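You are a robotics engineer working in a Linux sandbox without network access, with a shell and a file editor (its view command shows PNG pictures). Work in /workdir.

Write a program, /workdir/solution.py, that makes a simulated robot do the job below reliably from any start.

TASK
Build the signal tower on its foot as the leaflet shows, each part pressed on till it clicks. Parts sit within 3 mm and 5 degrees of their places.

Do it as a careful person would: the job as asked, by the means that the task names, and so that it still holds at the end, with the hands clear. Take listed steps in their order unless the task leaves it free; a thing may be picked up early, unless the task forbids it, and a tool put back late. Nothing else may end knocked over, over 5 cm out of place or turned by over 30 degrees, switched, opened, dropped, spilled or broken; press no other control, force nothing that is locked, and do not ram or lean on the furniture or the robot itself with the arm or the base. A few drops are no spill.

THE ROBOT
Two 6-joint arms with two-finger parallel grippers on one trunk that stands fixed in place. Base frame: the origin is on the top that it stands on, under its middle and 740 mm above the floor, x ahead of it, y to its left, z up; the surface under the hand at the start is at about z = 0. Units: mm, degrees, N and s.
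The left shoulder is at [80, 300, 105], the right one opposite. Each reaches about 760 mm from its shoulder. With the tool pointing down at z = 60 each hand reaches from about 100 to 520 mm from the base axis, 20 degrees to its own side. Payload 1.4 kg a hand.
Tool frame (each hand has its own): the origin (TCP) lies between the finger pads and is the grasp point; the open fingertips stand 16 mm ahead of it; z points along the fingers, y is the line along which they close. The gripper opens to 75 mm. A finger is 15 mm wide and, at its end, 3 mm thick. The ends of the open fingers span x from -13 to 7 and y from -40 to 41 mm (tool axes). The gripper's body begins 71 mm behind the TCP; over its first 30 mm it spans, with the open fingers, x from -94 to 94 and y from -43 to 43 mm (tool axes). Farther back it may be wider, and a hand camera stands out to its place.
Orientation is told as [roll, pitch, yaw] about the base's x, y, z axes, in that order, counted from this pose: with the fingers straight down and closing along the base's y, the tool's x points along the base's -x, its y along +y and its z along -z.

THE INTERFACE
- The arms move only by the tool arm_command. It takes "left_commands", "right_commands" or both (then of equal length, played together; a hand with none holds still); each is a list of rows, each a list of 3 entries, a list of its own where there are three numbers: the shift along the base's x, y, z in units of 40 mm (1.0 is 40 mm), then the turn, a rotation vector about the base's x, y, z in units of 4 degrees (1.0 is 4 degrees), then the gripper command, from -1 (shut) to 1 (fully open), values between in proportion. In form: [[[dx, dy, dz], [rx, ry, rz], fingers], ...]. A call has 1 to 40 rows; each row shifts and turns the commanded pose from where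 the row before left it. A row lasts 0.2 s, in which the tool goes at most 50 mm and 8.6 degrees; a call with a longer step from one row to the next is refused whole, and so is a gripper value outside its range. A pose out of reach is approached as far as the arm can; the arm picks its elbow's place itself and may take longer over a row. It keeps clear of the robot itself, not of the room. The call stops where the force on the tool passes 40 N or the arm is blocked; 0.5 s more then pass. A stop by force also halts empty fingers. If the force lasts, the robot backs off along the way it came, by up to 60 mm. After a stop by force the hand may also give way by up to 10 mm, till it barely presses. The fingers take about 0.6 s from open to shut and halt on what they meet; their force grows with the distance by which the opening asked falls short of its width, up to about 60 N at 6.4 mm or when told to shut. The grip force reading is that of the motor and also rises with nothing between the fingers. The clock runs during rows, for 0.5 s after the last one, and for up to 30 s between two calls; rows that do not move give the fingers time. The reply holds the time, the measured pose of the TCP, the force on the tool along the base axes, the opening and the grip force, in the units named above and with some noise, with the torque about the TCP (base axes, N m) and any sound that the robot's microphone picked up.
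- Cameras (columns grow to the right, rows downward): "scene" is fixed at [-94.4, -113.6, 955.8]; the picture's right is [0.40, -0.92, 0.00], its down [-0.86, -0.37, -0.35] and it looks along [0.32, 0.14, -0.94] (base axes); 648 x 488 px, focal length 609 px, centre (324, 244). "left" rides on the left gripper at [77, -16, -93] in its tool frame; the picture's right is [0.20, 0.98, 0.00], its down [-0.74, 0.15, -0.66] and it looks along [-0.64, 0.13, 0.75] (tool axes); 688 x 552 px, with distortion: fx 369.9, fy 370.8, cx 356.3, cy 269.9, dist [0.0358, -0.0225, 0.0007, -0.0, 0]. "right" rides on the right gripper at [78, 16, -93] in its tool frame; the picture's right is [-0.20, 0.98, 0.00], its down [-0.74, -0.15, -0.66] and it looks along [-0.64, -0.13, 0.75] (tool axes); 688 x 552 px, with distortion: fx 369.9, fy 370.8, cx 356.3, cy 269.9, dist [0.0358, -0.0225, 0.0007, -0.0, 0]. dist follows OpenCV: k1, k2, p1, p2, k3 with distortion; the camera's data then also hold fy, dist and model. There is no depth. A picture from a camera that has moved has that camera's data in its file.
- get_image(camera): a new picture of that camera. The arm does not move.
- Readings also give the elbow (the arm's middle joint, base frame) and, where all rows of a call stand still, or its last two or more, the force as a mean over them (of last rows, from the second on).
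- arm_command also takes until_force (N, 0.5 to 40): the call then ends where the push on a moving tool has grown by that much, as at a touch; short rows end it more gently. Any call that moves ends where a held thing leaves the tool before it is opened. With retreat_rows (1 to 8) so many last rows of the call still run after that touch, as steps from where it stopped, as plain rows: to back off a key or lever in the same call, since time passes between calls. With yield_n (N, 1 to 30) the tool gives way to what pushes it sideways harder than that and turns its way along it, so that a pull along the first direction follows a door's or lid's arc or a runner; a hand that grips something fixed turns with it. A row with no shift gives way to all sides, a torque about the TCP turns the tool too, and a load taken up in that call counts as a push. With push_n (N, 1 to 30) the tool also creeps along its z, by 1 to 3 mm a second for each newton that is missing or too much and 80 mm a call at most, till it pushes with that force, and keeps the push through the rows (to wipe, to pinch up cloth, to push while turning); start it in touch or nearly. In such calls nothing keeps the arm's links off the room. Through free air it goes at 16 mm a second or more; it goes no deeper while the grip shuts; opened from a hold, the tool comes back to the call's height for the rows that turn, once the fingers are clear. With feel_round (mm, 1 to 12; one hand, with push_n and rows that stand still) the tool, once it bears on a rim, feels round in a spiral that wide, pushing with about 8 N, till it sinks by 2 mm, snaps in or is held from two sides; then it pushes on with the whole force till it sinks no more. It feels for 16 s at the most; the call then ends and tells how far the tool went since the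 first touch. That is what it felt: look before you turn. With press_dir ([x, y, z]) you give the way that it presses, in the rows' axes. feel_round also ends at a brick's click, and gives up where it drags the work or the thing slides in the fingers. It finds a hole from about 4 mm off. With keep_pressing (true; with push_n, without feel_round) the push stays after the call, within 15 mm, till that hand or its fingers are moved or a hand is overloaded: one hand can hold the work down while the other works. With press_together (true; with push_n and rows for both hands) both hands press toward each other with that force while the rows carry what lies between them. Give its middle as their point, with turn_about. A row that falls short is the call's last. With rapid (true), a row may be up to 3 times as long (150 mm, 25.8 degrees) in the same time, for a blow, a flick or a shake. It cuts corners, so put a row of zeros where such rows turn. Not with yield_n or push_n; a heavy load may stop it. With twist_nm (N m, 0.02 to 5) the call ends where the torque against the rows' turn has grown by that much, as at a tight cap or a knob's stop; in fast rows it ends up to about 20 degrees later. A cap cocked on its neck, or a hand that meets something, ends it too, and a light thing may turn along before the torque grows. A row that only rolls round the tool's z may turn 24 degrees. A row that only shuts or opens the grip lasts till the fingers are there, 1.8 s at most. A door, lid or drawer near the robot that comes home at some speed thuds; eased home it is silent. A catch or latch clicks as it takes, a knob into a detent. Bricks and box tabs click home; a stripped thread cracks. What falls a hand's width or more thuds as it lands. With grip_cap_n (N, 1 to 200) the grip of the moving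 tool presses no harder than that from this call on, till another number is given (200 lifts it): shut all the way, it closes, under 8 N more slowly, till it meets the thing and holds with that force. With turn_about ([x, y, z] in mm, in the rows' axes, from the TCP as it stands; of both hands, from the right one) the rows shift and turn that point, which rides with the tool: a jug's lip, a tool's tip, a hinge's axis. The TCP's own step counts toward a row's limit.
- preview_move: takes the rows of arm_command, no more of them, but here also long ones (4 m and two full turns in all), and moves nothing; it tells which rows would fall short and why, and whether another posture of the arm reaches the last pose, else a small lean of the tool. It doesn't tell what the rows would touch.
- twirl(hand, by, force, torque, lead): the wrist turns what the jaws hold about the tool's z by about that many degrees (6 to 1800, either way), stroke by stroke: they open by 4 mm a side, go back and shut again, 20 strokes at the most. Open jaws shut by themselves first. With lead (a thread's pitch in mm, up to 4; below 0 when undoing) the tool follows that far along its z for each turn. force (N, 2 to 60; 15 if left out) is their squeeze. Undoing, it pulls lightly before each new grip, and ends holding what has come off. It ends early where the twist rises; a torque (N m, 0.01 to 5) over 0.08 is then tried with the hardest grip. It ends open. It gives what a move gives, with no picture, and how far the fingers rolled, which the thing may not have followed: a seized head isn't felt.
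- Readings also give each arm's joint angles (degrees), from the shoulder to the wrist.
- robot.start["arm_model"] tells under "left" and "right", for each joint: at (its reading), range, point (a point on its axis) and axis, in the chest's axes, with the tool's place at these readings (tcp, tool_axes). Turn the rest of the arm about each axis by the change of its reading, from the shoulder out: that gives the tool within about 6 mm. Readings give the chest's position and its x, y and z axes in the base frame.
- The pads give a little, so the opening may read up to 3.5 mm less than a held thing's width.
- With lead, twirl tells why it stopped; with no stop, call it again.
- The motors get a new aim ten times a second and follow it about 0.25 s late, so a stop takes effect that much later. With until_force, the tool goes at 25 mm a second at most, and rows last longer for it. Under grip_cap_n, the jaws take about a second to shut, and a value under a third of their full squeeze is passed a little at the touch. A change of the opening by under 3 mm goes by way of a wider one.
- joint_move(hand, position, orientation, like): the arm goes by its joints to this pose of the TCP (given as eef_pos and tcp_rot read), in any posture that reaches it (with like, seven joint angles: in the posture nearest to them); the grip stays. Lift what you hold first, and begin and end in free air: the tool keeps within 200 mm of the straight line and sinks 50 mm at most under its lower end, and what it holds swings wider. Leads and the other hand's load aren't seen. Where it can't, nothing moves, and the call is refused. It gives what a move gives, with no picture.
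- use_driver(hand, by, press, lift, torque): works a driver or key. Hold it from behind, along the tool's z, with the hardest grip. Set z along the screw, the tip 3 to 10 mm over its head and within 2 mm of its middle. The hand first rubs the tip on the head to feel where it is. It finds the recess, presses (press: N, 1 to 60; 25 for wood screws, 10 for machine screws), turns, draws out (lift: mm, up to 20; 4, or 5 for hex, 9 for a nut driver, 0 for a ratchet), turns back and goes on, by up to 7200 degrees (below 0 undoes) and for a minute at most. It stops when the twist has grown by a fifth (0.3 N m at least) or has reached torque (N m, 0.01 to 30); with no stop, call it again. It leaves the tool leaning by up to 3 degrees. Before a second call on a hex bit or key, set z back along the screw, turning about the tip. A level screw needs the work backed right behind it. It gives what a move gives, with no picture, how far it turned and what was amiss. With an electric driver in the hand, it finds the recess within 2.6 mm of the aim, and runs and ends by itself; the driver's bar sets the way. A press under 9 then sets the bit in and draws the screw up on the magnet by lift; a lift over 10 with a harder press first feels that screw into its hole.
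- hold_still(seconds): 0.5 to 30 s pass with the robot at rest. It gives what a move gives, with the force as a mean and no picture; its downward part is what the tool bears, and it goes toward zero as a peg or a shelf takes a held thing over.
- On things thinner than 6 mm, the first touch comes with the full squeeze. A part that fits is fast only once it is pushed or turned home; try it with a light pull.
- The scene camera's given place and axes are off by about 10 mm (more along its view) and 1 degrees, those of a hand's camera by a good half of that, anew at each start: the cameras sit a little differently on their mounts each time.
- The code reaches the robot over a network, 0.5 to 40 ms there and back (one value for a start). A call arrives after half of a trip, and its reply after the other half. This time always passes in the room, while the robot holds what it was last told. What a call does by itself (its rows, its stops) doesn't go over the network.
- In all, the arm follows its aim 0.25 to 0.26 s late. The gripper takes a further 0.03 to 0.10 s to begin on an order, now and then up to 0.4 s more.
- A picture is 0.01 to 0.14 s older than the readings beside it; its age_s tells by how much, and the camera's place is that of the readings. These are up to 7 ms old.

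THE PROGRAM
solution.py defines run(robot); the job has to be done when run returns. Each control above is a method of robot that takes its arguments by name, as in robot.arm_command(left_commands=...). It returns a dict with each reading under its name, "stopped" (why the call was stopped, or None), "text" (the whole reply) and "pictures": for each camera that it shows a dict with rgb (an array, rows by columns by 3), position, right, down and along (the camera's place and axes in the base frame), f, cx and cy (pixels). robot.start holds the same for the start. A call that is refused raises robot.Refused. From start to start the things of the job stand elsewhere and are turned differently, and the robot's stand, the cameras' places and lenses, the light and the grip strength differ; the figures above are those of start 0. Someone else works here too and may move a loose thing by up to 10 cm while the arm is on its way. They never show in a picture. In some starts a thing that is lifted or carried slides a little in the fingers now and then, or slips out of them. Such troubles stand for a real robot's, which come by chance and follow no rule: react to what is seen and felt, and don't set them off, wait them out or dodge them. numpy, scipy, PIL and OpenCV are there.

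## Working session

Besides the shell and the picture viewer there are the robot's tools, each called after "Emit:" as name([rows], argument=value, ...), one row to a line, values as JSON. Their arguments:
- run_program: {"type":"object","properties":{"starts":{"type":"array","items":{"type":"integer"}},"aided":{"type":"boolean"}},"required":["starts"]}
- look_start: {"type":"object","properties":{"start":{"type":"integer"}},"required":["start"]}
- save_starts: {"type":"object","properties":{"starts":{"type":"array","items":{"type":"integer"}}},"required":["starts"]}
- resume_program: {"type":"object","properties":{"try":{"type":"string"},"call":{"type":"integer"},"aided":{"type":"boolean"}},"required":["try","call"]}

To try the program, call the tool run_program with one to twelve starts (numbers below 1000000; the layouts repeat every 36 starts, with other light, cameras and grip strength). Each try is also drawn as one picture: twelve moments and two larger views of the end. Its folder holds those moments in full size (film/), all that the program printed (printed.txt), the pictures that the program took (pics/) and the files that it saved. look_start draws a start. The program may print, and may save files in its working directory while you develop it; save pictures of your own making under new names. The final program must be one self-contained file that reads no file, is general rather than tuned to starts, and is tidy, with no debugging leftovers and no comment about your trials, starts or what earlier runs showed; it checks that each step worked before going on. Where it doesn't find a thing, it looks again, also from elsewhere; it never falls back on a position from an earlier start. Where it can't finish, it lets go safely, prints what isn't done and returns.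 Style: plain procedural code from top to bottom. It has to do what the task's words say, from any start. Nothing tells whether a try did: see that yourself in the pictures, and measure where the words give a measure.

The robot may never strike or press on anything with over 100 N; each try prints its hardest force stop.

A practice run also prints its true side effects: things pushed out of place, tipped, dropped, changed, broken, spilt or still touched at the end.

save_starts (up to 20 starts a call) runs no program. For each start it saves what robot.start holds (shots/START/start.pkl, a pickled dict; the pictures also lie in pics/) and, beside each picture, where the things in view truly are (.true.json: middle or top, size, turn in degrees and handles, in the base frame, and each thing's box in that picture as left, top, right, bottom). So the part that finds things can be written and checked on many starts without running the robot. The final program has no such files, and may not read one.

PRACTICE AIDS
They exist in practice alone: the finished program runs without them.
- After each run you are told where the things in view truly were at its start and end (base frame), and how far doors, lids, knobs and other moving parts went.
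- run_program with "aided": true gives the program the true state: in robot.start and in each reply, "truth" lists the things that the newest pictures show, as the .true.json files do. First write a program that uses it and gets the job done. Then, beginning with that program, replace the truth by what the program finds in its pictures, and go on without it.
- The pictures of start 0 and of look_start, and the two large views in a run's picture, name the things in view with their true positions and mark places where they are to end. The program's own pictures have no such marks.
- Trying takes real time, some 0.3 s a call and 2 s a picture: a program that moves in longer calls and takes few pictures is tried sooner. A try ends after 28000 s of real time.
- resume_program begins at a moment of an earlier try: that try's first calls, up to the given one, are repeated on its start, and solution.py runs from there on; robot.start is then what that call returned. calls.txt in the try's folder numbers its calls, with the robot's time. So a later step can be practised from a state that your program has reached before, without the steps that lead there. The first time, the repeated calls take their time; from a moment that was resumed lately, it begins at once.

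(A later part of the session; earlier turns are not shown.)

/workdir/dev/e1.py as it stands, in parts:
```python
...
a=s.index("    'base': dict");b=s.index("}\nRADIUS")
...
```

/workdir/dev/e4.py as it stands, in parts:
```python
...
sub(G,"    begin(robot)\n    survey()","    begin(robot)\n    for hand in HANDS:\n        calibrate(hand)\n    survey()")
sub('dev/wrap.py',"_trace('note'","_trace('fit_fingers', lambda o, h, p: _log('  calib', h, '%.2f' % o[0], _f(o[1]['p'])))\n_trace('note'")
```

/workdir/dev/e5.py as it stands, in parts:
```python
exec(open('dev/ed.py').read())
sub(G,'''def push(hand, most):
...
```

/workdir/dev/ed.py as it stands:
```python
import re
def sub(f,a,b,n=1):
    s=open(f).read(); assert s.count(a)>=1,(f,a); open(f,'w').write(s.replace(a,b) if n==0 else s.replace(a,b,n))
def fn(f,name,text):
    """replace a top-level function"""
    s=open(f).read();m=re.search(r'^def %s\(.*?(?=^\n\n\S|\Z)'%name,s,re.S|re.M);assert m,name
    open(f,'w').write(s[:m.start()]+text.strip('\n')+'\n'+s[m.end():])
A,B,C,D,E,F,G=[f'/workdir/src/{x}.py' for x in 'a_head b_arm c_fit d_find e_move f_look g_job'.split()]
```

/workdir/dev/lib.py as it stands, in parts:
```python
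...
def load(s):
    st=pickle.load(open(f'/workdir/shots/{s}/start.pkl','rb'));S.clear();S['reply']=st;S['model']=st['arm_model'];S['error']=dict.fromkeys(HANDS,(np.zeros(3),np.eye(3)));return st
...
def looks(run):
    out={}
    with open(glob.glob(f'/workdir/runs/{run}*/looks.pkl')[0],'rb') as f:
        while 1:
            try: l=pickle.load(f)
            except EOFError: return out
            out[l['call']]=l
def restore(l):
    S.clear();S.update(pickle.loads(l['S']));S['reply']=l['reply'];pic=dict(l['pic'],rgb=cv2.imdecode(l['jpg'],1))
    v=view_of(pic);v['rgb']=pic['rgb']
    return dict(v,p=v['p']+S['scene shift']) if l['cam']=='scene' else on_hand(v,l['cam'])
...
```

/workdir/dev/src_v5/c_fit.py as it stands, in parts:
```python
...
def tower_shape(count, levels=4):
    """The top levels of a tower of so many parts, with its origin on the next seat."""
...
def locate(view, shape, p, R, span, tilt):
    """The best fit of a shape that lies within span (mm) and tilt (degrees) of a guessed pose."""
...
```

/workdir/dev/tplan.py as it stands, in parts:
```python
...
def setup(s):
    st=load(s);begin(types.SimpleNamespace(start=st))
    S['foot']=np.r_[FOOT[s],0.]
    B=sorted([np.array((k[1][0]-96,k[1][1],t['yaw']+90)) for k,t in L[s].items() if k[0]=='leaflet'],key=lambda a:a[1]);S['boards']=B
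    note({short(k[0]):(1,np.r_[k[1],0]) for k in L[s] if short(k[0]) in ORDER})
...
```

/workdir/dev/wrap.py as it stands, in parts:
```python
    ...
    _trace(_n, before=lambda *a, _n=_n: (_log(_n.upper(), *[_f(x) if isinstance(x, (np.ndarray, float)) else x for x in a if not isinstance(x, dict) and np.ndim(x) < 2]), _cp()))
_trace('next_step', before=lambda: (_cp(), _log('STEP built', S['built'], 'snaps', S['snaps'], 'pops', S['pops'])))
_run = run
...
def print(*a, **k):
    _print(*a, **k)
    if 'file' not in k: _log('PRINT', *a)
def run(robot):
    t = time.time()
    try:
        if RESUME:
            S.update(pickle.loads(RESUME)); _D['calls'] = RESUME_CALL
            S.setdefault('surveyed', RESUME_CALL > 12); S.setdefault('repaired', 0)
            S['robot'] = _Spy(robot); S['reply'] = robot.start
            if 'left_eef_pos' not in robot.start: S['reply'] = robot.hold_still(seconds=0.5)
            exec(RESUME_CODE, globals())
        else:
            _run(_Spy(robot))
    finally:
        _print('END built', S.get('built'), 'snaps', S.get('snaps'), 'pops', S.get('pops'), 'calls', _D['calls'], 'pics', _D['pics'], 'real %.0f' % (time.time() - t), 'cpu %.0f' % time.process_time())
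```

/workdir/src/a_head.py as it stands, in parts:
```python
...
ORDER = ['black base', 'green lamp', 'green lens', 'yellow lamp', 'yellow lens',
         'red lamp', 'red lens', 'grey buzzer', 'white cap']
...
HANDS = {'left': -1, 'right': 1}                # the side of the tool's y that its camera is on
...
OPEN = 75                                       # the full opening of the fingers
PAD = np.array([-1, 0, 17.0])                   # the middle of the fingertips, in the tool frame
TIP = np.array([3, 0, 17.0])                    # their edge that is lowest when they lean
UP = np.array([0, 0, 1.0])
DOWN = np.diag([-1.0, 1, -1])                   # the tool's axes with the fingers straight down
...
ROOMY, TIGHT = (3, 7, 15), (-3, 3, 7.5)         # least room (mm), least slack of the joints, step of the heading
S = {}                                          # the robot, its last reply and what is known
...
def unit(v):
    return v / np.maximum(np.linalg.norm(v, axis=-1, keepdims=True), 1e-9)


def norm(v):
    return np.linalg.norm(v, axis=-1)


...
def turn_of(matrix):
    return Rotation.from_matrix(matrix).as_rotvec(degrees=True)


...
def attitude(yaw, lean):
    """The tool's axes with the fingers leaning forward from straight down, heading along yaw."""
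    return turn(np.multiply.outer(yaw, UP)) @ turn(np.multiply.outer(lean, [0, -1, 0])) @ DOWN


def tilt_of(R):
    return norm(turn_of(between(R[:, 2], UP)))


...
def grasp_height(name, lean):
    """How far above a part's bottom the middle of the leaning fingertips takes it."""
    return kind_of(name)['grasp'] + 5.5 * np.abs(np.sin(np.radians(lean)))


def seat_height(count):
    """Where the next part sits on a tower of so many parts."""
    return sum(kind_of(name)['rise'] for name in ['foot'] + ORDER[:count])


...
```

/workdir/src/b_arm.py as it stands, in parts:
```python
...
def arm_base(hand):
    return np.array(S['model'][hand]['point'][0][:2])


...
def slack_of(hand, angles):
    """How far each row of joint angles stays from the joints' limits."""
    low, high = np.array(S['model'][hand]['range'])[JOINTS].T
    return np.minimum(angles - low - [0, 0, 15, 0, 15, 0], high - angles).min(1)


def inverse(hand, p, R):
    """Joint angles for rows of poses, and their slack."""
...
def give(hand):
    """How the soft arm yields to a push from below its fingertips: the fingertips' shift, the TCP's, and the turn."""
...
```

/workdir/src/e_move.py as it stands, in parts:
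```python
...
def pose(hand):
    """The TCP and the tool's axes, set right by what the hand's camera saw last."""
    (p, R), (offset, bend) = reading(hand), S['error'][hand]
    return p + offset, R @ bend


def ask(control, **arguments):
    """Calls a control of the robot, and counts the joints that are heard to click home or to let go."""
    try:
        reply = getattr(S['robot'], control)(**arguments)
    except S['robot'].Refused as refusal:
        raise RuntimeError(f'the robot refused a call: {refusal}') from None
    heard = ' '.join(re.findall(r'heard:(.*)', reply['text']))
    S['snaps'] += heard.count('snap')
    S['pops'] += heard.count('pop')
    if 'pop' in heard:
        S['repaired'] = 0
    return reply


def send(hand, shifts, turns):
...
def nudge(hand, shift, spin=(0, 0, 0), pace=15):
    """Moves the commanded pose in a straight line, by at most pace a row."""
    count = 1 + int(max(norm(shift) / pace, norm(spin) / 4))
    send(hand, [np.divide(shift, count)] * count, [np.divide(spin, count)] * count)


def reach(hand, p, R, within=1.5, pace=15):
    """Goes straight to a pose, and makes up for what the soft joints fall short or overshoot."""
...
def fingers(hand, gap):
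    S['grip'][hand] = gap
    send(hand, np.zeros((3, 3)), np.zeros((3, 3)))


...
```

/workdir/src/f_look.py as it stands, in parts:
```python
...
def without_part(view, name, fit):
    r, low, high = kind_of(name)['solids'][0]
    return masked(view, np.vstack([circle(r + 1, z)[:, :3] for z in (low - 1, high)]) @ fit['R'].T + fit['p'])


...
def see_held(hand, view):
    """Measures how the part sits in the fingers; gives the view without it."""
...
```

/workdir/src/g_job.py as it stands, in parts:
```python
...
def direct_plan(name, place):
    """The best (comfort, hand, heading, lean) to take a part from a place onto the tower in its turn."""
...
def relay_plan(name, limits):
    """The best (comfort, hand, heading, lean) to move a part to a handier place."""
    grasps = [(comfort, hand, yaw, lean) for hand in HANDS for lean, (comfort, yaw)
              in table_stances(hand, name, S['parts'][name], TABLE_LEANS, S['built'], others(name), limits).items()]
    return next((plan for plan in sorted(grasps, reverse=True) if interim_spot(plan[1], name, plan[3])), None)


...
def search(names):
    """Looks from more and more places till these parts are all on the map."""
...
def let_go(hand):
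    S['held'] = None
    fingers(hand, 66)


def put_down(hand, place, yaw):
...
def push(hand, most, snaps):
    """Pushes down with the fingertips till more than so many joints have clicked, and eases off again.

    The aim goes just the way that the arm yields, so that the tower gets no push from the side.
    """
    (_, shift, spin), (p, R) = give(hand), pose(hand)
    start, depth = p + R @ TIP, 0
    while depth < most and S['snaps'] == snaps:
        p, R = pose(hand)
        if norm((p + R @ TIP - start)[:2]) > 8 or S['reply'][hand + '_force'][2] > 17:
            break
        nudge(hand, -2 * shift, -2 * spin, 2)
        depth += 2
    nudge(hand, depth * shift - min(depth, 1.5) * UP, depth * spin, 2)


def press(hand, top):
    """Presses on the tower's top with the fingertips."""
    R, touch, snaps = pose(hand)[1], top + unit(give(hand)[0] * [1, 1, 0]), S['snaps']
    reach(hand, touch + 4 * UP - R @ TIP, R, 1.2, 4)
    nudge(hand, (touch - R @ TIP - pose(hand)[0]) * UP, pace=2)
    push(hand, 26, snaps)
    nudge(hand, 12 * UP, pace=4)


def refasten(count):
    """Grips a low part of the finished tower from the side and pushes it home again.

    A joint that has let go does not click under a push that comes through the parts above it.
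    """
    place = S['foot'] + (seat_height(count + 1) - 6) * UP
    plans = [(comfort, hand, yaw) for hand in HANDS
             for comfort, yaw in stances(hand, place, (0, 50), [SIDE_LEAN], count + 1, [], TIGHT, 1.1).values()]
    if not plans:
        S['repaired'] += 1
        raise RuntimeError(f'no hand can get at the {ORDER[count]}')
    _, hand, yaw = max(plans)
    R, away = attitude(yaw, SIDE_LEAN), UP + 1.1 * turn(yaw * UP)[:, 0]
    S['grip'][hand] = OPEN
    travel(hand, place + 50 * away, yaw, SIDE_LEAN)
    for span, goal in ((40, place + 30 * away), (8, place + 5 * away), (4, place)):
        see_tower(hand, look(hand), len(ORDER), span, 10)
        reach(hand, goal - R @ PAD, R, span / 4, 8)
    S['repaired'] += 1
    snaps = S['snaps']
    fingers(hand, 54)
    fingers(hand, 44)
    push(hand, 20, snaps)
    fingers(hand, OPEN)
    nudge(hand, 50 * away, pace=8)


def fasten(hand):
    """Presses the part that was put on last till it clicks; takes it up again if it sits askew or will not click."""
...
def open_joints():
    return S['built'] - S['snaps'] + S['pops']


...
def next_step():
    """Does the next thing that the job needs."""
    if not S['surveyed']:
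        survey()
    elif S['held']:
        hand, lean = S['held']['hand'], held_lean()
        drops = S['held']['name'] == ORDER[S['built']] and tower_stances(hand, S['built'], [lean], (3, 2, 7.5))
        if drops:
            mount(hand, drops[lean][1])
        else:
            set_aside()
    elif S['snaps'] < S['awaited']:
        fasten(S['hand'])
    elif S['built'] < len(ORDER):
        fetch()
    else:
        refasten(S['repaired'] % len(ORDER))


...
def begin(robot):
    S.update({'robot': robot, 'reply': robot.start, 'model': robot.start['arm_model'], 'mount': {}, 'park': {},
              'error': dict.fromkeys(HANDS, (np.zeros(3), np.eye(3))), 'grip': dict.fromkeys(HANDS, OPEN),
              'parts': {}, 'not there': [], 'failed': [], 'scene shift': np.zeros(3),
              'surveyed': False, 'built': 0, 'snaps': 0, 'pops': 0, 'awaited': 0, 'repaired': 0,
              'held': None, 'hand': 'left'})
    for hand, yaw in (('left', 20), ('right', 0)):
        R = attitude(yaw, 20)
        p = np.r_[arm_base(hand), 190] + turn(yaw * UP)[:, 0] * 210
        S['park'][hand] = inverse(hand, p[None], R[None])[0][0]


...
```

```bash
cd /workdir; cat > dev/t62.py <<'E'
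exec(open('/workdir/dev/lib.py').read())
import re
setup_=load(0)
rows=[]
for d in sorted(glob.glob('runs/04[2-9]_*')+glob.glob('runs/039_*')):
    on=None
    for l in open(d+'/log.txt'):
        m=re.match(r'\[(\d+)\] PICK (\w+) (\w+ \w+) (\S+) (\S+)',l)
        if m: on=dict(run=d[5:],call=m[1],hand=m[2],yaw=float(m[4]),lean=float(m[5]),e=[])
        if on and 'see_part' in l:
            m=re.search(r'(\[\S+\]) err (\S+) bend (\S+)',l);on['p']=np.array(eval(m[1]));on['e'].append(eval(m[2])+eval(m[3]))
        if on and ('GRASP' in l or 'BACK_OFF' in l):
            if on['e']: on['ok']='GRASP' in l;rows.append(on)
            on=None
for r in sorted(rows,key=lambda r:-norm(r['p'][:2]-arm_base(r['hand'])))[:22]:
    R=attitude(r['yaw'],r['lean']);a=inverse(r['hand'],(r['p']+10*UP-R@PAD)[None],R[None])[0][0]
    print(r['run'],r['call'],r['hand'],'%.0f'%norm(r['p'][:2]-arm_base(r['hand'])),r['lean'],a.round(),r['e'][0],r['e'][-1],r['ok'])
exec(open('/workdir/dev/tplan.py').read().split("if __name__")[0].split('\n',1)[1])
for s,n in ((12,'green lamp'),(14,'green lamp'),(15,'white cap'),(9,'grey buzzer'),(16,'black base'),(11,'red lamp'),(24,'yellow lamp')):
    setup(s);p=S['parts'][n];print(s,n,p,[round(norm(p[:2]-arm_base(h))) for h in HANDS],direct_plan(n,p),relay_plan(n,ROOMY),relay_plan(n,TIGHT))
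E
python3 dev/t62.py
```

```text
039_start151 268 right 579 35.0 [68. 48. 64. 33. 90.  0.] [-1.0, 2.7, -4.2, 0.3, -0.5, 0.0] [-1.0, 2.7, -4.2, 0.0, 0.0, 0.2] True
042_start204 121 right 574 40.0 [ 74.  72.  17.  73.  53. -63.] [0.3, -5.3, -30.8, -5.6, 4.5, 5.3] [0.3, -5.3, -30.8, -5.6, 4.5, 5.3] False
042_start204 108 right 565 40.0 [ 76.  50.  61.  41.  60. -43.] [0.3, -5.3, -18.0, -3.0, 4.9, 3.0] [0.3, -5.3, -21.1, -3.3, 4.8, 3.2] False
039_start159 12 right 562 40.0 [ 77.  43.  74.  28.  69. -27.] [3.5, -5.9, -14.9, 2.2, 4.5, -0.2] [3.5, -5.9, -14.9, 2.2, 4.5, -0.2] False
039_start143 111 right 558 30.0 [76. 48. 62. 40. 90.  0.] [1.8, -9.7, -15.8, -1.0, 3.1, 0.3] [1.8, -9.7, -16.4, -1.1, 3.1, 0.3] True
042_start148 282 right 553 30.0 [60. 47. 64. 39. 90.  0.] [0.4, -8.0, -10.9, 4.0, 2.7, -2.8] [0.4, -8.0, -11.4, 3.9, 3.1, -2.7] True
039_start120 88 left 548 40.0 [ 77.  40.  79.  26.  68. -29.] [-0.0, 6.1, -9.4, -0.1, 1.8, -0.8] [-0.0, 6.1, -9.4, -0.1, 1.8, -0.8] False
039_start120 68 left 547 40.0 [ 78.  39.  82.  22.  73. -21.] [-0.0, 6.1, -9.2, -0.5, 1.5, -0.5] [-0.0, 6.1, -9.2, -0.5, 1.5, -0.5] False
039_start120 96 left 547 40.0 [ 77.  40.  79.  26.  68. -28.] [-0.0, 6.1, -9.2, -0.1, 1.8, -0.8] [-0.0, 6.1, -9.2, -0.1, 1.8, -0.8] False
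039_start120 115 left 547 40.0 [ 77.  40.  79.  26.  68. -29.] [-0.0, 6.1, -9.1, -0.2, 1.8, -0.7] [-0.0, 6.1, -9.1, -0.2, 1.8, -0.7] False
039_start120 134 left 547 40.0 [ 77.  40.  79.  26.  68. -29.] [-0.0, 6.1, -9.5, -0.2, 1.7, -0.7] [-0.0, 6.1, -9.5, -0.2, 1.7, -0.7] False
039_start159 251 right 546 30.0 [58. 46. 66. 39. 98. 15.] [3.0, -4.4, -8.2, 4.4, 2.1, -1.3] [3.0, -4.4, -8.7, 4.5, 2.0, -1.4] True
042_start215 222 left 546 30.0 [52. 45. 68. 37. 90.  1.] [-1.3, 6.2, -2.7, -0.2, 0.7, -0.5] [-1.3, 6.2, -3.9, -0.0, 0.8, -0.6] True
039_start143 228 left 545 30.0 [52. 44. 69. 37. 90.  1.] [-3.3, 6.4, -2.4, 0.1, 0.7, -0.0] [-3.3, 6.4, -3.9, 0.1, 0.6, -0.1] True
039_start120 21 right 544 35.0 [ 75.  40.  77.  29.  80. -14.] [0.0, -6.1, -7.9, -1.5, 2.1, 0.7] [0.0, -6.1, -8.4, -1.6, 2.0, 0.7] True
039_start138 162 right 544 25.0 [65. 50. 57. 48. 90.  1.] [2.4, -9.3, -10.4, 0.7, 3.1, -0.3] [2.4, -9.3, -11.7, 0.8, 3.2, -0.3] True
042_start156 14 right 542 30.0 [77. 44. 70. 37. 91.  1.] [0.0, -7.1, -7.4, -0.9, 1.8, 0.3] [0.0, -7.1, -7.9, -1.0, 1.8, 0.4] True
042_start180 155 right 537 25.0 [66. 48. 61. 47. 90. -0.] [2.8, 5.2, 0.7, 1.8, -1.2, -0.5] [2.8, 5.2, 0.8, 2.0, -1.3, -0.6] True
042_start206 234 left 537 35.0 [78. 38. 82. 26. 91.  1.] [-0.2, 7.0, -7.2, 2.7, 2.0, -1.4] [-0.2, 7.0, -8.1, 2.7, 1.7, -1.4] True
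042_start215 298 left 533 35.0 [ 74.  38.  82.  27. 100.  15.] [-3.2, 5.6, -5.6, -0.4, 0.6, -0.3] [-3.2, 5.6, -5.9, -0.1, 0.8, -0.5] True
039_start143 260 left 530 35.0 [ 74.  37.  83.  26. 100.  14.] [-3.6, 8.3, -5.4, -0.1, 0.3, 0.1] [-3.6, 8.3, -5.5, 0.1, 0.6, -0.1] True
042_start205 140 left 529 35.0 [78. 36. 85. 24. 90.  0.] [0.7, 4.8, -7.7, 0.9, 2.0, -0.5] [0.7, 4.8, -8.3, 1.2, 1.8, -0.7] True
12 green lamp [ 137. -241.    0.] [546, 97] None None (np.float64(-14.503411706273297), 'right', np.float64(-7.539445139509311), np.int64(-10))
14 green lamp [ 155. -251.    0.] [559, 107] None None (np.float64(-10.690139704638902), 'right', np.float64(-10.215792706376934), np.int64(-10))
15 white cap [148. 251.   0.] [101, 558] (np.float64(11.038729146167212), 'right', np.float64(125.92594613516464), np.int64(35)) (np.float64(-3.7374673167942873), 'left', np.float64(15.890144443108912), np.int64(-20)) (np.float64(-3.7374673167942873), 'left', np.float64(15.890144443108912), np.int64(-20))
9 grey buzzer [ 146. -209.    0.] [516, 125] (np.float64(8.741582400296199), 'left', np.float64(-125.40994855879494), np.int64(35)) (np.float64(11.903166429121534), 'right', np.float64(1.6180945327374516), np.int64(0)) (np.float64(13.9885088008456), 'right', np.float64(-5.881905467262548), np.int64(-10))
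16 black base [138. 214.   0.] [116, 520] (np.float64(8.264487717290276), 'right', np.float64(141.37114393697507), np.int64(35)) (np.float64(10.50234059521555), 'left', np.float64(-2.792702365713282), np.int64(-20)) (np.float64(10.50234059521555), 'left', np.float64(-2.792702365713282), np.int64(-20))
11 red lamp [ 188. -265.    0.] [579, 133] (np.float64(14.898139018949916), 'right', np.float64(-29.707012314014225), np.int64(10)) (np.float64(19.05495708994907), 'right', np.float64(-29.707012314014225), np.int64(0)) (np.float64(19.05495708994907), 'right', np.float64(-29.707012314014225), np.int64(0))
24 yellow lamp [153. 241.   0.] [110, 549] (np.float64(15.369299824780887), 'right', np.float64(125.24596774834824), np.int64(35)) (np.float64(1.6290032975166024), 'right', np.float64(125.24596774834824), np.int64(40)) (np.float64(1.6290032975166024), 'right', np.float64(125.24596774834824), np.int64(40))
```

```bash
cd /workdir; python3 - <<'E'
exec(open('dev/ed.py').read())
sub(B,"angles - low - [0, 0, 15, 0, 15, 0]","angles - low - [0, 0, 33, 0, 15, 0]")
# sounds
fn(E,'ask','''
def ask(control, **arguments):
    """Calls a control of the robot, and notes the joints that are heard to click home or to let go."""
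    try:
        reply = getattr(S['robot'], control)(**arguments)
    except S['robot'].Refused as refusal:
        raise RuntimeError(f'the robot refused a call: {refusal}') from None
    S['sounds'] += re.findall('snap|pop', ' '.join(re.findall('heard:(.*)', reply['text'])))
    return reply


def clicks():
    return S['sounds'].count('snap')
''')
s=open(G).read()
s=s.replace("S['snaps'] + S['pops']","clicks() + S['sounds'].count('pop')").replace("S['snaps']","clicks()")
s=s.replace("'built': 0, 'snaps': 0, 'pops': 0, 'awaited': 0, 'repaired': 0,","'built': 0, 'sounds': [], 'awaited': 0, 'to repair': [],")
open(G,'w').write(s)
sub(G,"""    if not plans:
        S['repaired'] += 1
        raise""","""    if not plans:
        S['to repair'].pop(0)
        raise""")
sub(G,"""    S['repaired'] += 1
    snaps = clicks()
    fingers(hand, 54)
    fingers(hand, 44)
    push(hand, 20, snaps)
    fingers(hand, OPEN)
    nudge(hand, 50 * away, pace=8)
""","""    S['to repair'].pop(0)
    snaps, heard = clicks(), len(S['sounds'])
    fingers(hand, 54)
    fingers(hand, 44)
    push(hand, 20, snaps)
    fingers(hand, OPEN)
    nudge(hand, 50 * away, pace=8)
    if 'pop' in (S['sounds'][heard:] if count else S['sounds'][heard:][-1:]):
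        S['to repair'].insert(0, 0)             # the joint on the foot is the first to let go
""")
sub(G,"        refasten(S['repaired'] % len(ORDER))","        S['to repair'] = S['to repair'] or list(range(len(ORDER)))\n        refasten(S['to repair'][0])")
# press
sub(G,"top + unit(give(hand)[0] * [1, 1, 0]), clicks()","top + 2.5 * unit(give(hand)[0] * [1, 1, 0]) + 1.5 * UP, clicks()")
sub(G,"reach(hand, touch + 4 * UP - R @ TIP, R, 1.2, 4)","reach(hand, touch + 3.5 * UP - R @ TIP, R, 1.2, 4)")
sub(G,"nudge(hand, depth * shift - min(depth, 1.5) * UP, depth * spin, 2)","nudge(hand, depth * shift + max(-1.5, 6 - depth) * UP, depth * spin, 2)")
# retake
sub(G,"""    fingers(hand, 66)
    grasp(hand, name, place, axes, pose(hand)[1])
""","""    fingers(hand, OPEN)
    p, R = pose(hand)
    reach(hand, np.r_[(place + 10 * axes[:, 2] - R @ PAD)[:2], p[2]], R)
    grasp(hand, name, place + 10 * (axes[:, 2] - UP), axes, R)
""")
# tolerant set-down
fn(G,'grasp','''
def lower(hand, goal, R, within):
    """Goes down to a pose at the table, or as near as it gets where it meets the table a little early."""
    try:
        reach(hand, goal, R, within, 8)
    except RuntimeError:
        if norm(pose(hand)[0] - goal) > 9 or S['reply']['stopped']:
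            raise
        nudge(hand, 4 * UP, pace=2)


def grasp(hand, name, place, axes, R):
    """Lowers the open fingers round a part that stands at a place, and shuts them on it."""
    lower(hand, place + grasp_height(name, tilt_of(R @ DOWN)) * UP - R @ PAD, R, 1.2)
    p, R = pose(hand)
    fingers(hand, 0)
    if not 44 < S['reply'][hand + '_finger_gap'] < 53:
        raise RuntimeError(f'the fingers did not close on the {name}')
    S['held'] = dict(hand=hand, name=name, p=(place - p) @ R, R=R.T @ axes)
''')
sub('dev/wrap.py',"'snaps', S['snaps'], 'pops', S['pops']","'snaps', clicks(), 'pops', S['sounds'].count('pop')")
sub('dev/wrap.py',"'snaps', S.get('snaps'), 'pops', S.get('pops')","'snaps', S.get('sounds',[]).count('snap'), 'pops', S.get('sounds',[]).count('pop')")
sub('dev/wrap.py',"S.setdefault('repaired', 0)","S.setdefault('to repair', []); S.setdefault('sounds', ['pop'] * S.get('pops', 0) + ['snap'] * S.get('snaps', 0))")
E
grep -n "snaps\|pops\|repaired" src/*.py; python3 - <<'E'
exec(open('/workdir/dev/lib.py').read())
L=looks('042_start204')
for c in (9,28,35,38):
    v=restore(L[c]);o=[]
    for d in ((0,0),(-120,60),(100,-100),(60,120),(-70,-110),(130,20)):
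        f=locate(v,tower_shape(0),S['foot']+np.r_[d,26],np.eye(3),30,6);o.append('%.2f/%.1f'%(f['share'],f['score']))
    print(c,*o)
E
grep -h -B1 "^\[[0-9]*\]   tower err" runs/042_*/log.txt | grep locate | awk '{print $(NF-5)}' | sort -n | awk '{a[NR]=$1} END{for(i=1;i<=25;i++)printf "%s ",a[i]; print "n",NR}'
```

```text
src/g_job.py:228:    top, last, snaps = tower_height(count) - seat_height(count), 7.5, clicks()
src/g_job.py:238:    S.update(built=count + 1, presses=0, awaited=snaps + 1)
src/g_job.py:258:def push(hand, most, snaps):
src/g_job.py:265:    while depth < most and clicks() == snaps:
src/g_job.py:276:    R, touch, snaps = pose(hand)[1], top + 2.5 * unit(give(hand)[0] * [1, 1, 0]) + 1.5 * UP, clicks()
src/g_job.py:279:    push(hand, 26, snaps)
src/g_job.py:302:    snaps, heard = clicks(), len(S['sounds'])
src/g_job.py:305:    push(hand, 20, snaps)
9 0.47/4.7 0.00/0.0 0.22/2.6 0.12/1.7 0.15/2.3 0.33/4.2
28 0.52/6.0 0.00/0.0 0.10/1.8 0.13/1.5 0.15/2.4 0.28/3.7
35 0.58/6.7 0.00/0.0 0.16/2.8 0.18/2.5 0.15/1.9 0.30/4.1
38 0.59/7.1 0.01/1.0 0.01/1.1 0.07/2.2 0.00/0.0 0.22/3.6
0.55 0.55 0.55 0.55 0.55 0.56 0.56 0.56 0.57 0.57 0.57 0.57 0.57 0.57 0.57 0.58 0.58 0.58 0.58 0.58 0.59 0.59 0.59 0.59 0.59 n 571
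```

```bash
cd /workdir; cat > dev/t63.py <<'E'
import re,glob,sys,collections,numpy as np
T=collections.defaultdict(list)
for d in sorted(sum((glob.glob(f'runs/{a}_*') for a in sys.argv[1:]),[])):
    prev=[];step=''
    for l in open(d+'/log.txt'):
        m=re.match(r'\[\d+\] (SURVEY|MOUNT|SEE_TOP|REFASTEN|PICK|PUT_DOWN)',l)
        if m: step=m[1]
        if 'STEP built' in l: b=int(l.split()[3])
        m=re.search(r'locate \((\S+), (\S+)\) share (\S+) (\S+)',l)
        if m: prev.append((float(m[1]),float(m[3])));continue
        if 'tower err' in l:
            T[step,b].append(prev[-1][1])
            if len(prev)>1 and prev[-1][0]==2.5*prev[-2][0]: print(d,l.split()[0],step,b,prev)
        if ' held ' in l and prev: T['held',step].append(max(p[1] for p in prev))
        if 'see_part' in l and prev: T['part',l.split()[3]].append(prev[0][1])
        prev=[]
for k in sorted(T,key=str): print(k,len(T[k]),np.sort(T[k])[:5],np.median(T[k]))
E
python3 dev/t63.py 042 039
```

```text
Traceback (most recent call last):
  File "/workdir/dev/t63.py", line 12, in <module>
    T[step,b].append(prev[-1][1])
           ^
NameError: name 'b' is not defined
```

```bash
cd /workdir; sed -i "s/prev=\[\];step=''/prev=[];step='';b=0/" dev/t63.py; python3 dev/t63.py 042
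```

```text
runs/042_start148 [94] MOUNT 1 [(4.0, 0.55), (10.0, 0.57)]Traceback (most recent call last):
  File "/workdir/dev/t63.py", line 12, in <module>
    T[step,b].append(prev[-1][1])
                     ~~~~^^^^
IndexError: list index out of range
```

```bash
cd /workdir; sed -i "s/if 'tower err' in l:/if 'tower err' in l and prev:/" dev/t63.py; python3 dev/t63.py 042
```

```text
runs/042_start148 [94] MOUNT 1 [(4.0, 0.55), (10.0, 0.57)]
runs/042_start148 [98] SEE_TOP 2 [(12.0, 0.84), (8.0, 0.54), (20.0, 0.82)]
runs/042_start156 [30] MOUNT 0 [(4.0, 0.46), (10.0, 0.46), (25.0, 0.66)]
runs/042_start156 [38] SEE_TOP 1 [(12.0, 0.88), (8.0, 0.54), (20.0, 0.72)]
runs/042_start156 [61] MOUNT 1 [(4.0, 0.47), (10.0, 0.47), (25.0, 0.89)]
runs/042_start156 [65] MOUNT 1 [(4.0, 0.32), (10.0, 0.38), (25.0, 0.85)]
runs/042_start156 [69] SEE_TOP 2 [(12.0, 0.73), (8.0, 0.42), (20.0, 0.89)]
runs/042_start200 [52] MOUNT 0 [(4.0, 0.5), (10.0, 0.51), (25.0, 0.64)]
runs/042_start200 [54] MOUNT 0 [(4.0, 0.41), (10.0, 0.45), (25.0, 0.6)]
runs/042_start200 [61] MOUNT 0 [(4.0, 0.52), (10.0, 0.52), (25.0, 0.64)]
runs/042_start202 [33] MOUNT 0 [(4.0, 0.5), (10.0, 0.51), (25.0, 0.69)]
runs/042_start202 [62] MOUNT 1 [(4.0, 0.51), (10.0, 0.52), (25.0, 0.74)]
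runs/042_start202 [64] MOUNT 1 [(4.0, 0.5), (10.0, 0.5), (25.0, 0.74)]
runs/042_start202 [68] SEE_TOP 2 [(12.0, 0.78), (8.0, 0.53), (20.0, 0.85)]
runs/042_start203 [49] MOUNT 0 [(4.0, 0.5), (10.0, 0.55), (25.0, 0.68)]
runs/042_start203 [51] MOUNT 0 [(4.0, 0.51), (10.0, 0.5), (25.0, 0.69)]
runs/042_start203 [53] MOUNT 0 [(4.0, 0.45), (10.0, 0.47), (25.0, 0.73)]
runs/042_start203 [57] SEE_TOP 1 [(12.0, 0.87), (8.0, 0.52), (20.0, 0.87)]
runs/042_start203 [87] MOUNT 1 [(4.0, 0.51), (10.0, 0.51), (25.0, 0.79)]
runs/042_start205 [62] MOUNT 0 [(4.0, 0.48), (10.0, 0.47), (25.0, 0.73)]
runs/042_start205 [64] MOUNT 0 [(4.0, 0.46), (10.0, 0.47), (25.0, 0.73)]
runs/042_start205 [71] MOUNT 0 [(4.0, 0.41), (10.0, 0.41), (25.0, 0.71)]
runs/042_start205 [78] MOUNT 0 [(4.0, 0.42), (10.0, 0.47), (25.0, 0.75)]
runs/042_start205 [85] MOUNT 0 [(4.0, 0.41), (10.0, 0.45), (25.0, 0.72)]
runs/042_start205 [92] MOUNT 0 [(4.0, 0.44), (10.0, 0.47), (25.0, 0.72)]
runs/042_start205 [99] MOUNT 0 [(4.0, 0.47), (10.0, 0.46), (25.0, 0.66)]
runs/042_start205 [104] SEE_TOP 1 [(12.0, 0.87), (8.0, 0.39), (20.0, 0.63)]
runs/042_start205 [130] MOUNT 1 [(4.0, 0.53), (10.0, 0.55), (25.0, 0.84)]
runs/042_start205 [134] SEE_TOP 2 [(12.0, 0.85), (8.0, 0.47), (20.0, 0.87)]
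runs/042_start206 [50] MOUNT 0 [(4.0, 0.42), (10.0, 0.43), (25.0, 0.63)]
runs/042_start206 [52] MOUNT 0 [(4.0, 0.41), (10.0, 0.39), (25.0, 0.7)]
runs/042_start206 [59] MOUNT 0 [(4.0, 0.4), (10.0, 0.44), (25.0, 0.66)]
runs/042_start206 [63] SEE_TOP 1 [(12.0, 0.77), (8.0, 0.37), (20.0, 0.67)]
runs/042_start206 [87] MOUNT 1 [(4.0, 0.55), (10.0, 0.54), (25.0, 0.76)]
runs/042_start214 [56] MOUNT 0 [(4.0, 0.43), (10.0, 0.47), (25.0, 0.91)]
runs/042_start214 [58] MOUNT 0 [(4.0, 0.46), (10.0, 0.46), (25.0, 0.89)]
runs/042_start214 [60] MOUNT 0 [(4.0, 0.46), (10.0, 0.47), (25.0, 0.89)]
runs/042_start214 [64] SEE_TOP 1 [(12.0, 0.79), (8.0, 0.4), (20.0, 0.93)]
runs/042_start215 [50] MOUNT 0 [(4.0, 0.41), (10.0, 0.42), (25.0, 0.66)]
runs/042_start215 [52] MOUNT 0 [(4.0, 0.38), (10.0, 0.36), (25.0, 0.6)]
runs/042_start215 [55] MOUNT 0 [(4.0, 0.4), (10.0, 0.39), (25.0, 0.64)]
runs/042_start215 [59] SEE_TOP 1 [(12.0, 0.8), (8.0, 0.4), (20.0, 0.74)]
('MOUNT', 0) 50 [0.56 0.56 0.57 0.57 0.58] 0.69
('MOUNT', 1) 32 [0.55 0.57 0.57 0.57 0.59] 0.765
('MOUNT', 2) 41 [0.6  0.61 0.61 0.61 0.62] 0.75
('MOUNT', 3) 33 [0.57 0.58 0.59 0.59 0.6 ] 0.72
('MOUNT', 4) 43 [0.73 0.74 0.75 0.75 0.75] 0.8
('MOUNT', 5) 30 [0.69 0.7  0.7  0.71 0.72] 0.755
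('MOUNT', 6) 47 [0.69 0.71 0.71 0.72 0.72] 0.79
('MOUNT', 7) 30 [0.68 0.69 0.72 0.72 0.72] 0.78
('MOUNT', 8) 30 [0.69 0.7  0.71 0.72 0.72] 0.77
('REFASTEN', 9) 119 [0.55 0.59 0.6  0.6  0.61] 0.73
('SEE_TOP', 1) 11 [0.55 0.55 0.61 0.63 0.67] 0.72
('SEE_TOP', 2) 10 [0.55 0.58 0.64 0.71 0.73] 0.7749999999999999
('SEE_TOP', 3) 10 [0.62 0.67 0.68 0.69 0.7 ] 0.705
('SEE_TOP', 4) 10 [0.6  0.61 0.61 0.63 0.65] 0.65
('SEE_TOP', 5) 10 [0.68 0.73 0.74 0.76 0.77] 0.77
('SEE_TOP', 6) 10 [0.62 0.65 0.66 0.71 0.75] 0.75
('SEE_TOP', 7) 11 [0.7  0.73 0.78 0.79 0.82] 0.84
('SEE_TOP', 8) 10 [0.61 0.64 0.66 0.66 0.68] 0.685
('SEE_TOP', 9) 10 [0.67 0.69 0.72 0.73 0.75] 0.755
('SURVEY', 0) 24 [0.56 0.57 0.58 0.58 0.59] 0.66
('held', 'MOUNT') 336 [0.48 0.63 0.64 0.65 0.67] 0.8
('held', 'PICK') 101 [0.63 0.65 0.67 0.7  0.7 ] 0.8
('held', 'PUT_DOWN') 10 [0.68 0.69 0.7  0.74 0.75] 0.755
('part', 'base') 34 [0.72 0.72 0.75 0.75 0.75] 0.81
('part', 'buzzer') 34 [0.69 0.7  0.72 0.72 0.72] 0.79
('part', 'cap') 40 [0.7  0.71 0.71 0.71 0.72] 0.81
('part', 'lamp') 117 [0.65 0.65 0.69 0.7  0.71] 0.79
('part', 'lens') 95 [0.57 0.71 0.71 0.72 0.73] 0.83
```

```bash
cd /workdir; W=150 dev/lg 042_start205 58 104 'pic\|held\|(4, 2.0)' | head -70; python3 - <<'E'
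exec(open('/workdir/dev/lib.py').read())
for run,cs in (('042_start205',(62,64,71,104,130)),('042_start214',(56,58,64)),('042_start156',(30,61,65,69))):
  L=looks(run)
  for c in cs:
    v=restore(L[c]);n=S['built']
    if S['held']: v=see_held(S['held']['hand'],v)
    else: n-=1;v=without_part(v,ORDER[n],dict(p=S['foot']+seat_height(n)*UP,R=np.eye(3)))
    seat=S['foot']+seat_height(n)*UP
    print(run,c,*['%.2f %s %s'%(f['share'],(f['p']-seat).round(1),turn_of(f['R']).round(1)) for f in (locate(v,tower_shape(n),seat,np.eye(3),*a) for a in ((4,1.5),(25,6)))])
E
```

```text
[58] STEP built 0 snaps 0 pops 0
[58] MOUNT right 36.2
[58] TRAVEL right [284.2,-136.0,69.0] 36.2 20.0
[58] PARK left
[59]    mv r 9 [49.7,-214.6,-3.2] > [278.4,-136.4,87.2] [2.2,-18.4,35.0] F [2.0,2.1,1.0] g 49.0
[60]   locate (30, 6) share 0.70 8.5 d [-1.1,-1.0,-4.1] tilt [-0.1,0.3]
[60]   tower err [0.4,-4.2,3.6] bend [1.6,-1.9,-0.8] off [0.9,-0.3,43.7] tilt [-0.2,-0.3]
[61]    mv r 4 [-0.9,0.3,-24.7] > [277.7,-136.2,63.0] [2.1,-18.6,35.1] F [0.0,-0.4,0.4] g 49.0
[62]   locate (4, 1.5) share 0.48 5.0 d [-1.0,0.9,0.3] tilt [0.2,-0.1]
[62]   locate (10.0, 1.5) share 0.47 5.1 d [-1.8,0.4,1.3] tilt [0.1,0.0]
[62]   locate (25.0, 6) share 0.73 7.9 d [-0.3,1.2,-0.4] tilt [0.4,-0.1]
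[62]   tower err [0.4,-5.2,3.9] bend [2.0,-2.1,-0.9] off [0.3,-1.2,20.0] tilt [-0.9,-0.3]
[63]    mv r 1 [-0.3,1.2,-7.0] > [277.4,-134.9,56.8] [2.1,-18.4,35.3] F [1.0,-1.0,1.0] g 49.0
[64]   locate (4, 1.5) share 0.46 4.3 d [-0.4,0.5,-0.1] tilt [0.0,-0.1]
[64]   locate (10.0, 1.5) share 0.47 4.4 d [-0.5,0.4,0.0] tilt [0.0,-0.1]
[64]   locate (25.0, 6) share 0.73 7.0 d [0.5,0.6,-1.0] tilt [0.4,-0.9]
[64]   tower err [-0.3,-5.3,5.0] bend [2.9,-1.9,-1.2] off [-0.9,-0.4,15.1] tilt [-1.3,0.7]
[65]    mv r 1 [1.3,0.1,-7.5] > [277.6,-135.7,48.7] [3.3,-17.3,34.6] F [-0.1,0.3,0.6] g 49.0
[66]    mv r 1 [0.8,0.7,0.4] > [277.7,-135.6,47.8] [3.2,-17.2,34.6] F [-2.6,-1.5,-1.1] g 49.0
[67]    mv r 1 [0.7,0.6,1.1] > [277.7,-135.2,48.6] [3.2,-16.9,34.7] F [-2.5,-1.3,-1.3] g 49.0
[68]    mv r 1 [0.7,0.3,0.5] > [277.7,-135.2,48.6] [3.2,-16.9,34.7] F [-3.9,-1.6,-1.4] g 49.0
[69]    mv r 1 [0.7,0.3,0.5] > [278.0,-135.5,49.4] [3.3,-16.7,34.6] F [-3.6,-1.8,-1.3] g 49.0
[70]    mv r 1 [0.5,0.5,-0.1] > [277.8,-135.2,49.0] [3.3,-16.5,34.7] F [-2.6,-1.6,-2.1] g 49.0
[71]   locate (4, 1.5) share 0.41 3.9 d [0.5,0.1,0.5] tilt [-0.0,-0.1]
[71]   locate (10.0, 1.5) share 0.41 4.2 d [0.8,0.4,1.0] tilt [0.0,-0.1]
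[71]   locate (25.0, 6) share 0.71 6.9 d [0.7,0.1,0.2] tilt [-0.6,-0.5]
[71]   tower err [-0.7,-5.2,4.9] bend [2.9,-1.1,-1.2] off [-1.8,-0.7,6.7] tilt [1.6,1.3]
[72]    mv r 1 [1.2,0.3,0.6] > [277.7,-135.6,49.8] [3.3,-18.1,34.6] F [1.0,1.6,-0.4] g 49.0
[73]    mv r 1 [0.9,0.5,-0.2] > [277.5,-135.3,49.6] [3.3,-18.1,34.6] F [-2.5,-2.0,-1.1] g 49.0
[74]    mv r 1 [1.0,0.3,-0.0] > [277.9,-135.6,49.4] [3.4,-18.0,34.5] F [-3.9,-2.5,-1.4] g 49.0
[75]    mv r 1 [0.8,0.5,0.1] > [277.8,-135.3,48.9] [3.4,-17.7,34.6] F [-4.2,-2.4,-1.6] g 49.0
[76]    mv r 1 [0.8,0.3,0.5] > [278.2,-135.5,49.0] [3.4,-17.5,34.4] F [-4.9,-2.1,-1.8] g 49.0
[77]    mv r 1 [0.5,0.4,0.4] > [278.1,-135.2,49.1] [3.4,-17.3,34.5] F [-4.1,-3.0,-3.3] g 49.0
[78]   locate (4, 1.5) share 0.42 4.2 d [0.4,0.2,0.8] tilt [0.0,-0.2]
[78]   locate (10.0, 1.5) share 0.47 4.3 d [-0.9,-0.9,2.2] tilt [-0.0,-0.1]
[78]   locate (25.0, 6) share 0.75 7.0 d [0.5,0.2,0.2] tilt [-0.1,-0.0]
[78]   tower err [-1.2,-5.3,4.7] bend [2.9,-1.0,-1.2] off [-1.7,-0.6,6.5] tilt [1.2,0.8]
[79]    mv r 1 [1.2,0.3,0.8] > [278.2,-135.7,49.8] [3.7,-18.1,34.6] F [0.5,0.6,-1.5] g 49.0
[80]    mv r 1 [0.8,0.6,0.1] > [277.9,-135.4,49.8] [3.7,-18.2,34.7] F [-2.7,-1.9,0.9] g 49.0
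[81]    mv r 1 [1.0,0.4,0.1] > [278.3,-135.6,49.8] [3.8,-18.1,34.6] F [-5.7,-2.0,-0.7] g 49.0
[82]    mv r 1 [0.7,0.5,0.1] > [278.5,-135.6,49.9] [3.9,-17.9,34.5] F [-5.4,-2.3,-2.4] g 49.0
[83]    mv r 1 [0.6,0.5,-0.0] > [278.8,-135.5,49.9] [3.9,-17.6,34.4] F [-6.4,-2.7,-1.0] g 49.0
[84]    mv r 1 [0.4,0.5,-0.0] > [278.4,-135.0,49.8] [3.9,-17.6,34.5] F [-6.3,-4.0,-1.1] g 49.0
[85]   locate (4, 1.5) share 0.41 4.3 d [0.1,0.5,0.6] tilt [-0.0,-0.2]
[85]   locate (10.0, 1.5) share 0.45 4.5 d [0.2,0.6,0.7] tilt [0.0,-0.1]
[85]   locate (25.0, 6) share 0.72 7.0 d [0.4,0.5,-0.3] tilt [-0.1,-0.2]
[85]   tower err [-1.5,-5.7,5.0] bend [3.0,-0.8,-1.2] off [-1.8,-0.7,7.6] tilt [1.4,0.5]
[86]    mv r 1 [1.3,0.5,-0.3] > [277.9,-134.9,48.9] [3.8,-18.5,34.7] F [-1.1,-0.3,0.6] g 49.0
[87]    mv r 1 [1.3,0.3,0.4] > [278.0,-134.8,48.8] [3.8,-18.5,34.7] F [-4.0,-3.6,-0.9] g 49.0
[88]    mv r 1 [1.2,0.2,0.5] > [278.6,-135.4,49.0] [3.8,-18.3,34.5] F [-5.7,-3.5,-0.7] g 49.0
[89]    mv r 1 [0.8,0.7,0.4] > [278.6,-135.1,49.1] [3.8,-18.1,34.6] F [-5.9,-3.5,-2.2] g 49.0
[90]    mv r 1 [0.8,0.4,0.3] > [279.1,-135.6,49.2] [3.8,-17.9,34.5] F [-7.0,-1.8,-1.8] g 49.0
[91]    mv r 1 [0.4,0.8,0.2] > [279.0,-135.4,49.2] [3.8,-17.8,34.5] F [-5.8,-4.4,-1.5] g 49.0
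[92]   locate (4, 1.5) share 0.44 4.5 d [0.7,-0.1,0.8] tilt [-0.1,-0.0]
[92]   locate (10.0, 1.5) share 0.47 4.6 d [0.6,-0.1,1.0] tilt [-0.0,-0.0]
[92]   locate (25.0, 6) share 0.72 6.7 d [0.7,0.4,-0.0] tilt [-1.7,-0.2]
[92]   tower err [-1.4,-6.0,5.3] bend [2.3,0.7,-1.0] off [-1.6,-1.4,7.0] tilt [2.9,0.7]
[93]    mv r 1 [0.5,1.2,0.1] > [277.7,-134.7,49.2] [2.9,-19.7,35.1] F [-1.7,-2.1,0.2] g 49.0
[94]    mv r 1 [1.3,0.3,0.1] > [278.3,-135.2,48.8] [2.9,-19.6,35.0] F [-7.7,-5.1,-0.5] g 49.0
[95]    mv r 1 [0.8,0.7,0.4] > [278.0,-134.8,48.5] [2.9,-19.5,35.1] F [-7.1,-5.3,-0.5] g 49.0
[96]    mv r 1 [1.0,0.4,0.6] > [278.2,-134.4,48.8] [2.8,-19.4,35.1] F [-5.3,-3.6,-0.7] g 49.0
[97]    mv r 1 [0.9,0.1,0.4] > [278.5,-134.7,48.7] [2.8,-19.2,35.1] F [-7.7,-4.8,-1.3] g 49.0
[98]    mv r 1 [0.7,0.3,0.4] > [279.0,-135.2,48.9] [2.9,-19.0,35.0] F [-7.2,-4.7,-2.7] g 49.0
[99]   locate (4, 1.5) share 0.47 4.5 d [0.4,0.6,0.4] tilt [0.1,-0.3]
[99]   locate (10.0, 1.5) share 0.46 4.4 d [0.4,-0.4,0.1] tilt [0.1,-0.1]
[99]   locate (25.0, 6) share 0.66 6.7 d [0.6,-0.3,0.2] tilt [0.5,-0.4]
[99]   tower err [-2.2,-5.5,5.0] bend [2.8,0.5,-1.1] off [-1.7,-0.9,6.7] tilt [1.0,1.1]
[100]    mv r 3 [0.0,0.0,0.0] > [301.3,-120.7,55.5] [2.3,-25.3,35.1] F [0.4,1.6,0.6] g 66.0
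[100] STEP built 1 snaps 0 pops 0
[100] FASTEN right
042_start205 62 0.48 [-1.   0.9  0.3] [ 0.1  0.2 -0.2] 0.73 [-0.3  1.2 -0.4] [ 0.1  0.4 -2.9]
042_start205 64 0.46 [-0.4  0.5 -0.1] [ 0.1  0.  -0.2] 0.73 [ 0.5  0.6 -1. ] [ 0.9  0.4 -2.1]
042_start205 71 0.41 [0.5 0.1 0.5] [ 0.1 -0.  -0.2] 0.71 [0.7 0.1 0.2] [ 0.5 -0.6 -2. ]
042_start205 104 0.36 [-1.6 -0.1 -1.2] [-0.  0.  0.] 0.62 [-3.8 -3.1  1. ] [-0.4  1.2 -2.3]
042_start205 130 0.53 [-0.6  1.   0.4] [-0.   0.3 -0.1] 0.84 [ 0.1  1.4 -0.8] [-0.1  0.5 -2.8]
042_start214 56 0.43 [ 0.2  0.3 -0.3] [ 0.2 -0.1 -0.4] 0.91 [ 0.2 -0.  -0.2] [-0.   0.  -2.2]
042_start214 58 0.46 [ 0.1  0.5 -0.2] [ 0.1 -0.  -0.4] 0.89 [-0.2  0.1  0. ] [-0.2 -0.1 -2.1]
042_start214 64 0.39 [ 0.   0.7 -0.1] [ 0.1 -0.1 -0.4] 0.91 [-0.1 -0.  -0.4] [-0.1 -0.1 -2.2]
042_start156 30 0.46 [ 0.1 -0.  -0.3] [-0.4  0.1  0.5] 0.66 [ 0.7  0.1 -0.8] [-0.3  0.5  2.2]
042_start156 61 0.47 [0.  0.4 0. ] [0.  0.  0.3] 0.89 [0.5 0.4 0.7] [0.3 0.1 2.1]
042_start156 65 0.32 [ 0.  -0.3 -0.1] [-0.   0.   0.1] 0.85 [ 0.6 -0.5 -0. ] [-0.3 -0.1  2.1]
042_start156 69 0.42 [-0.  -0.8  0.1] [-0.1  0.   0.4] 0.89 [ 0.3 -0.4  0.2] [-0.3  0.   2. ]
```

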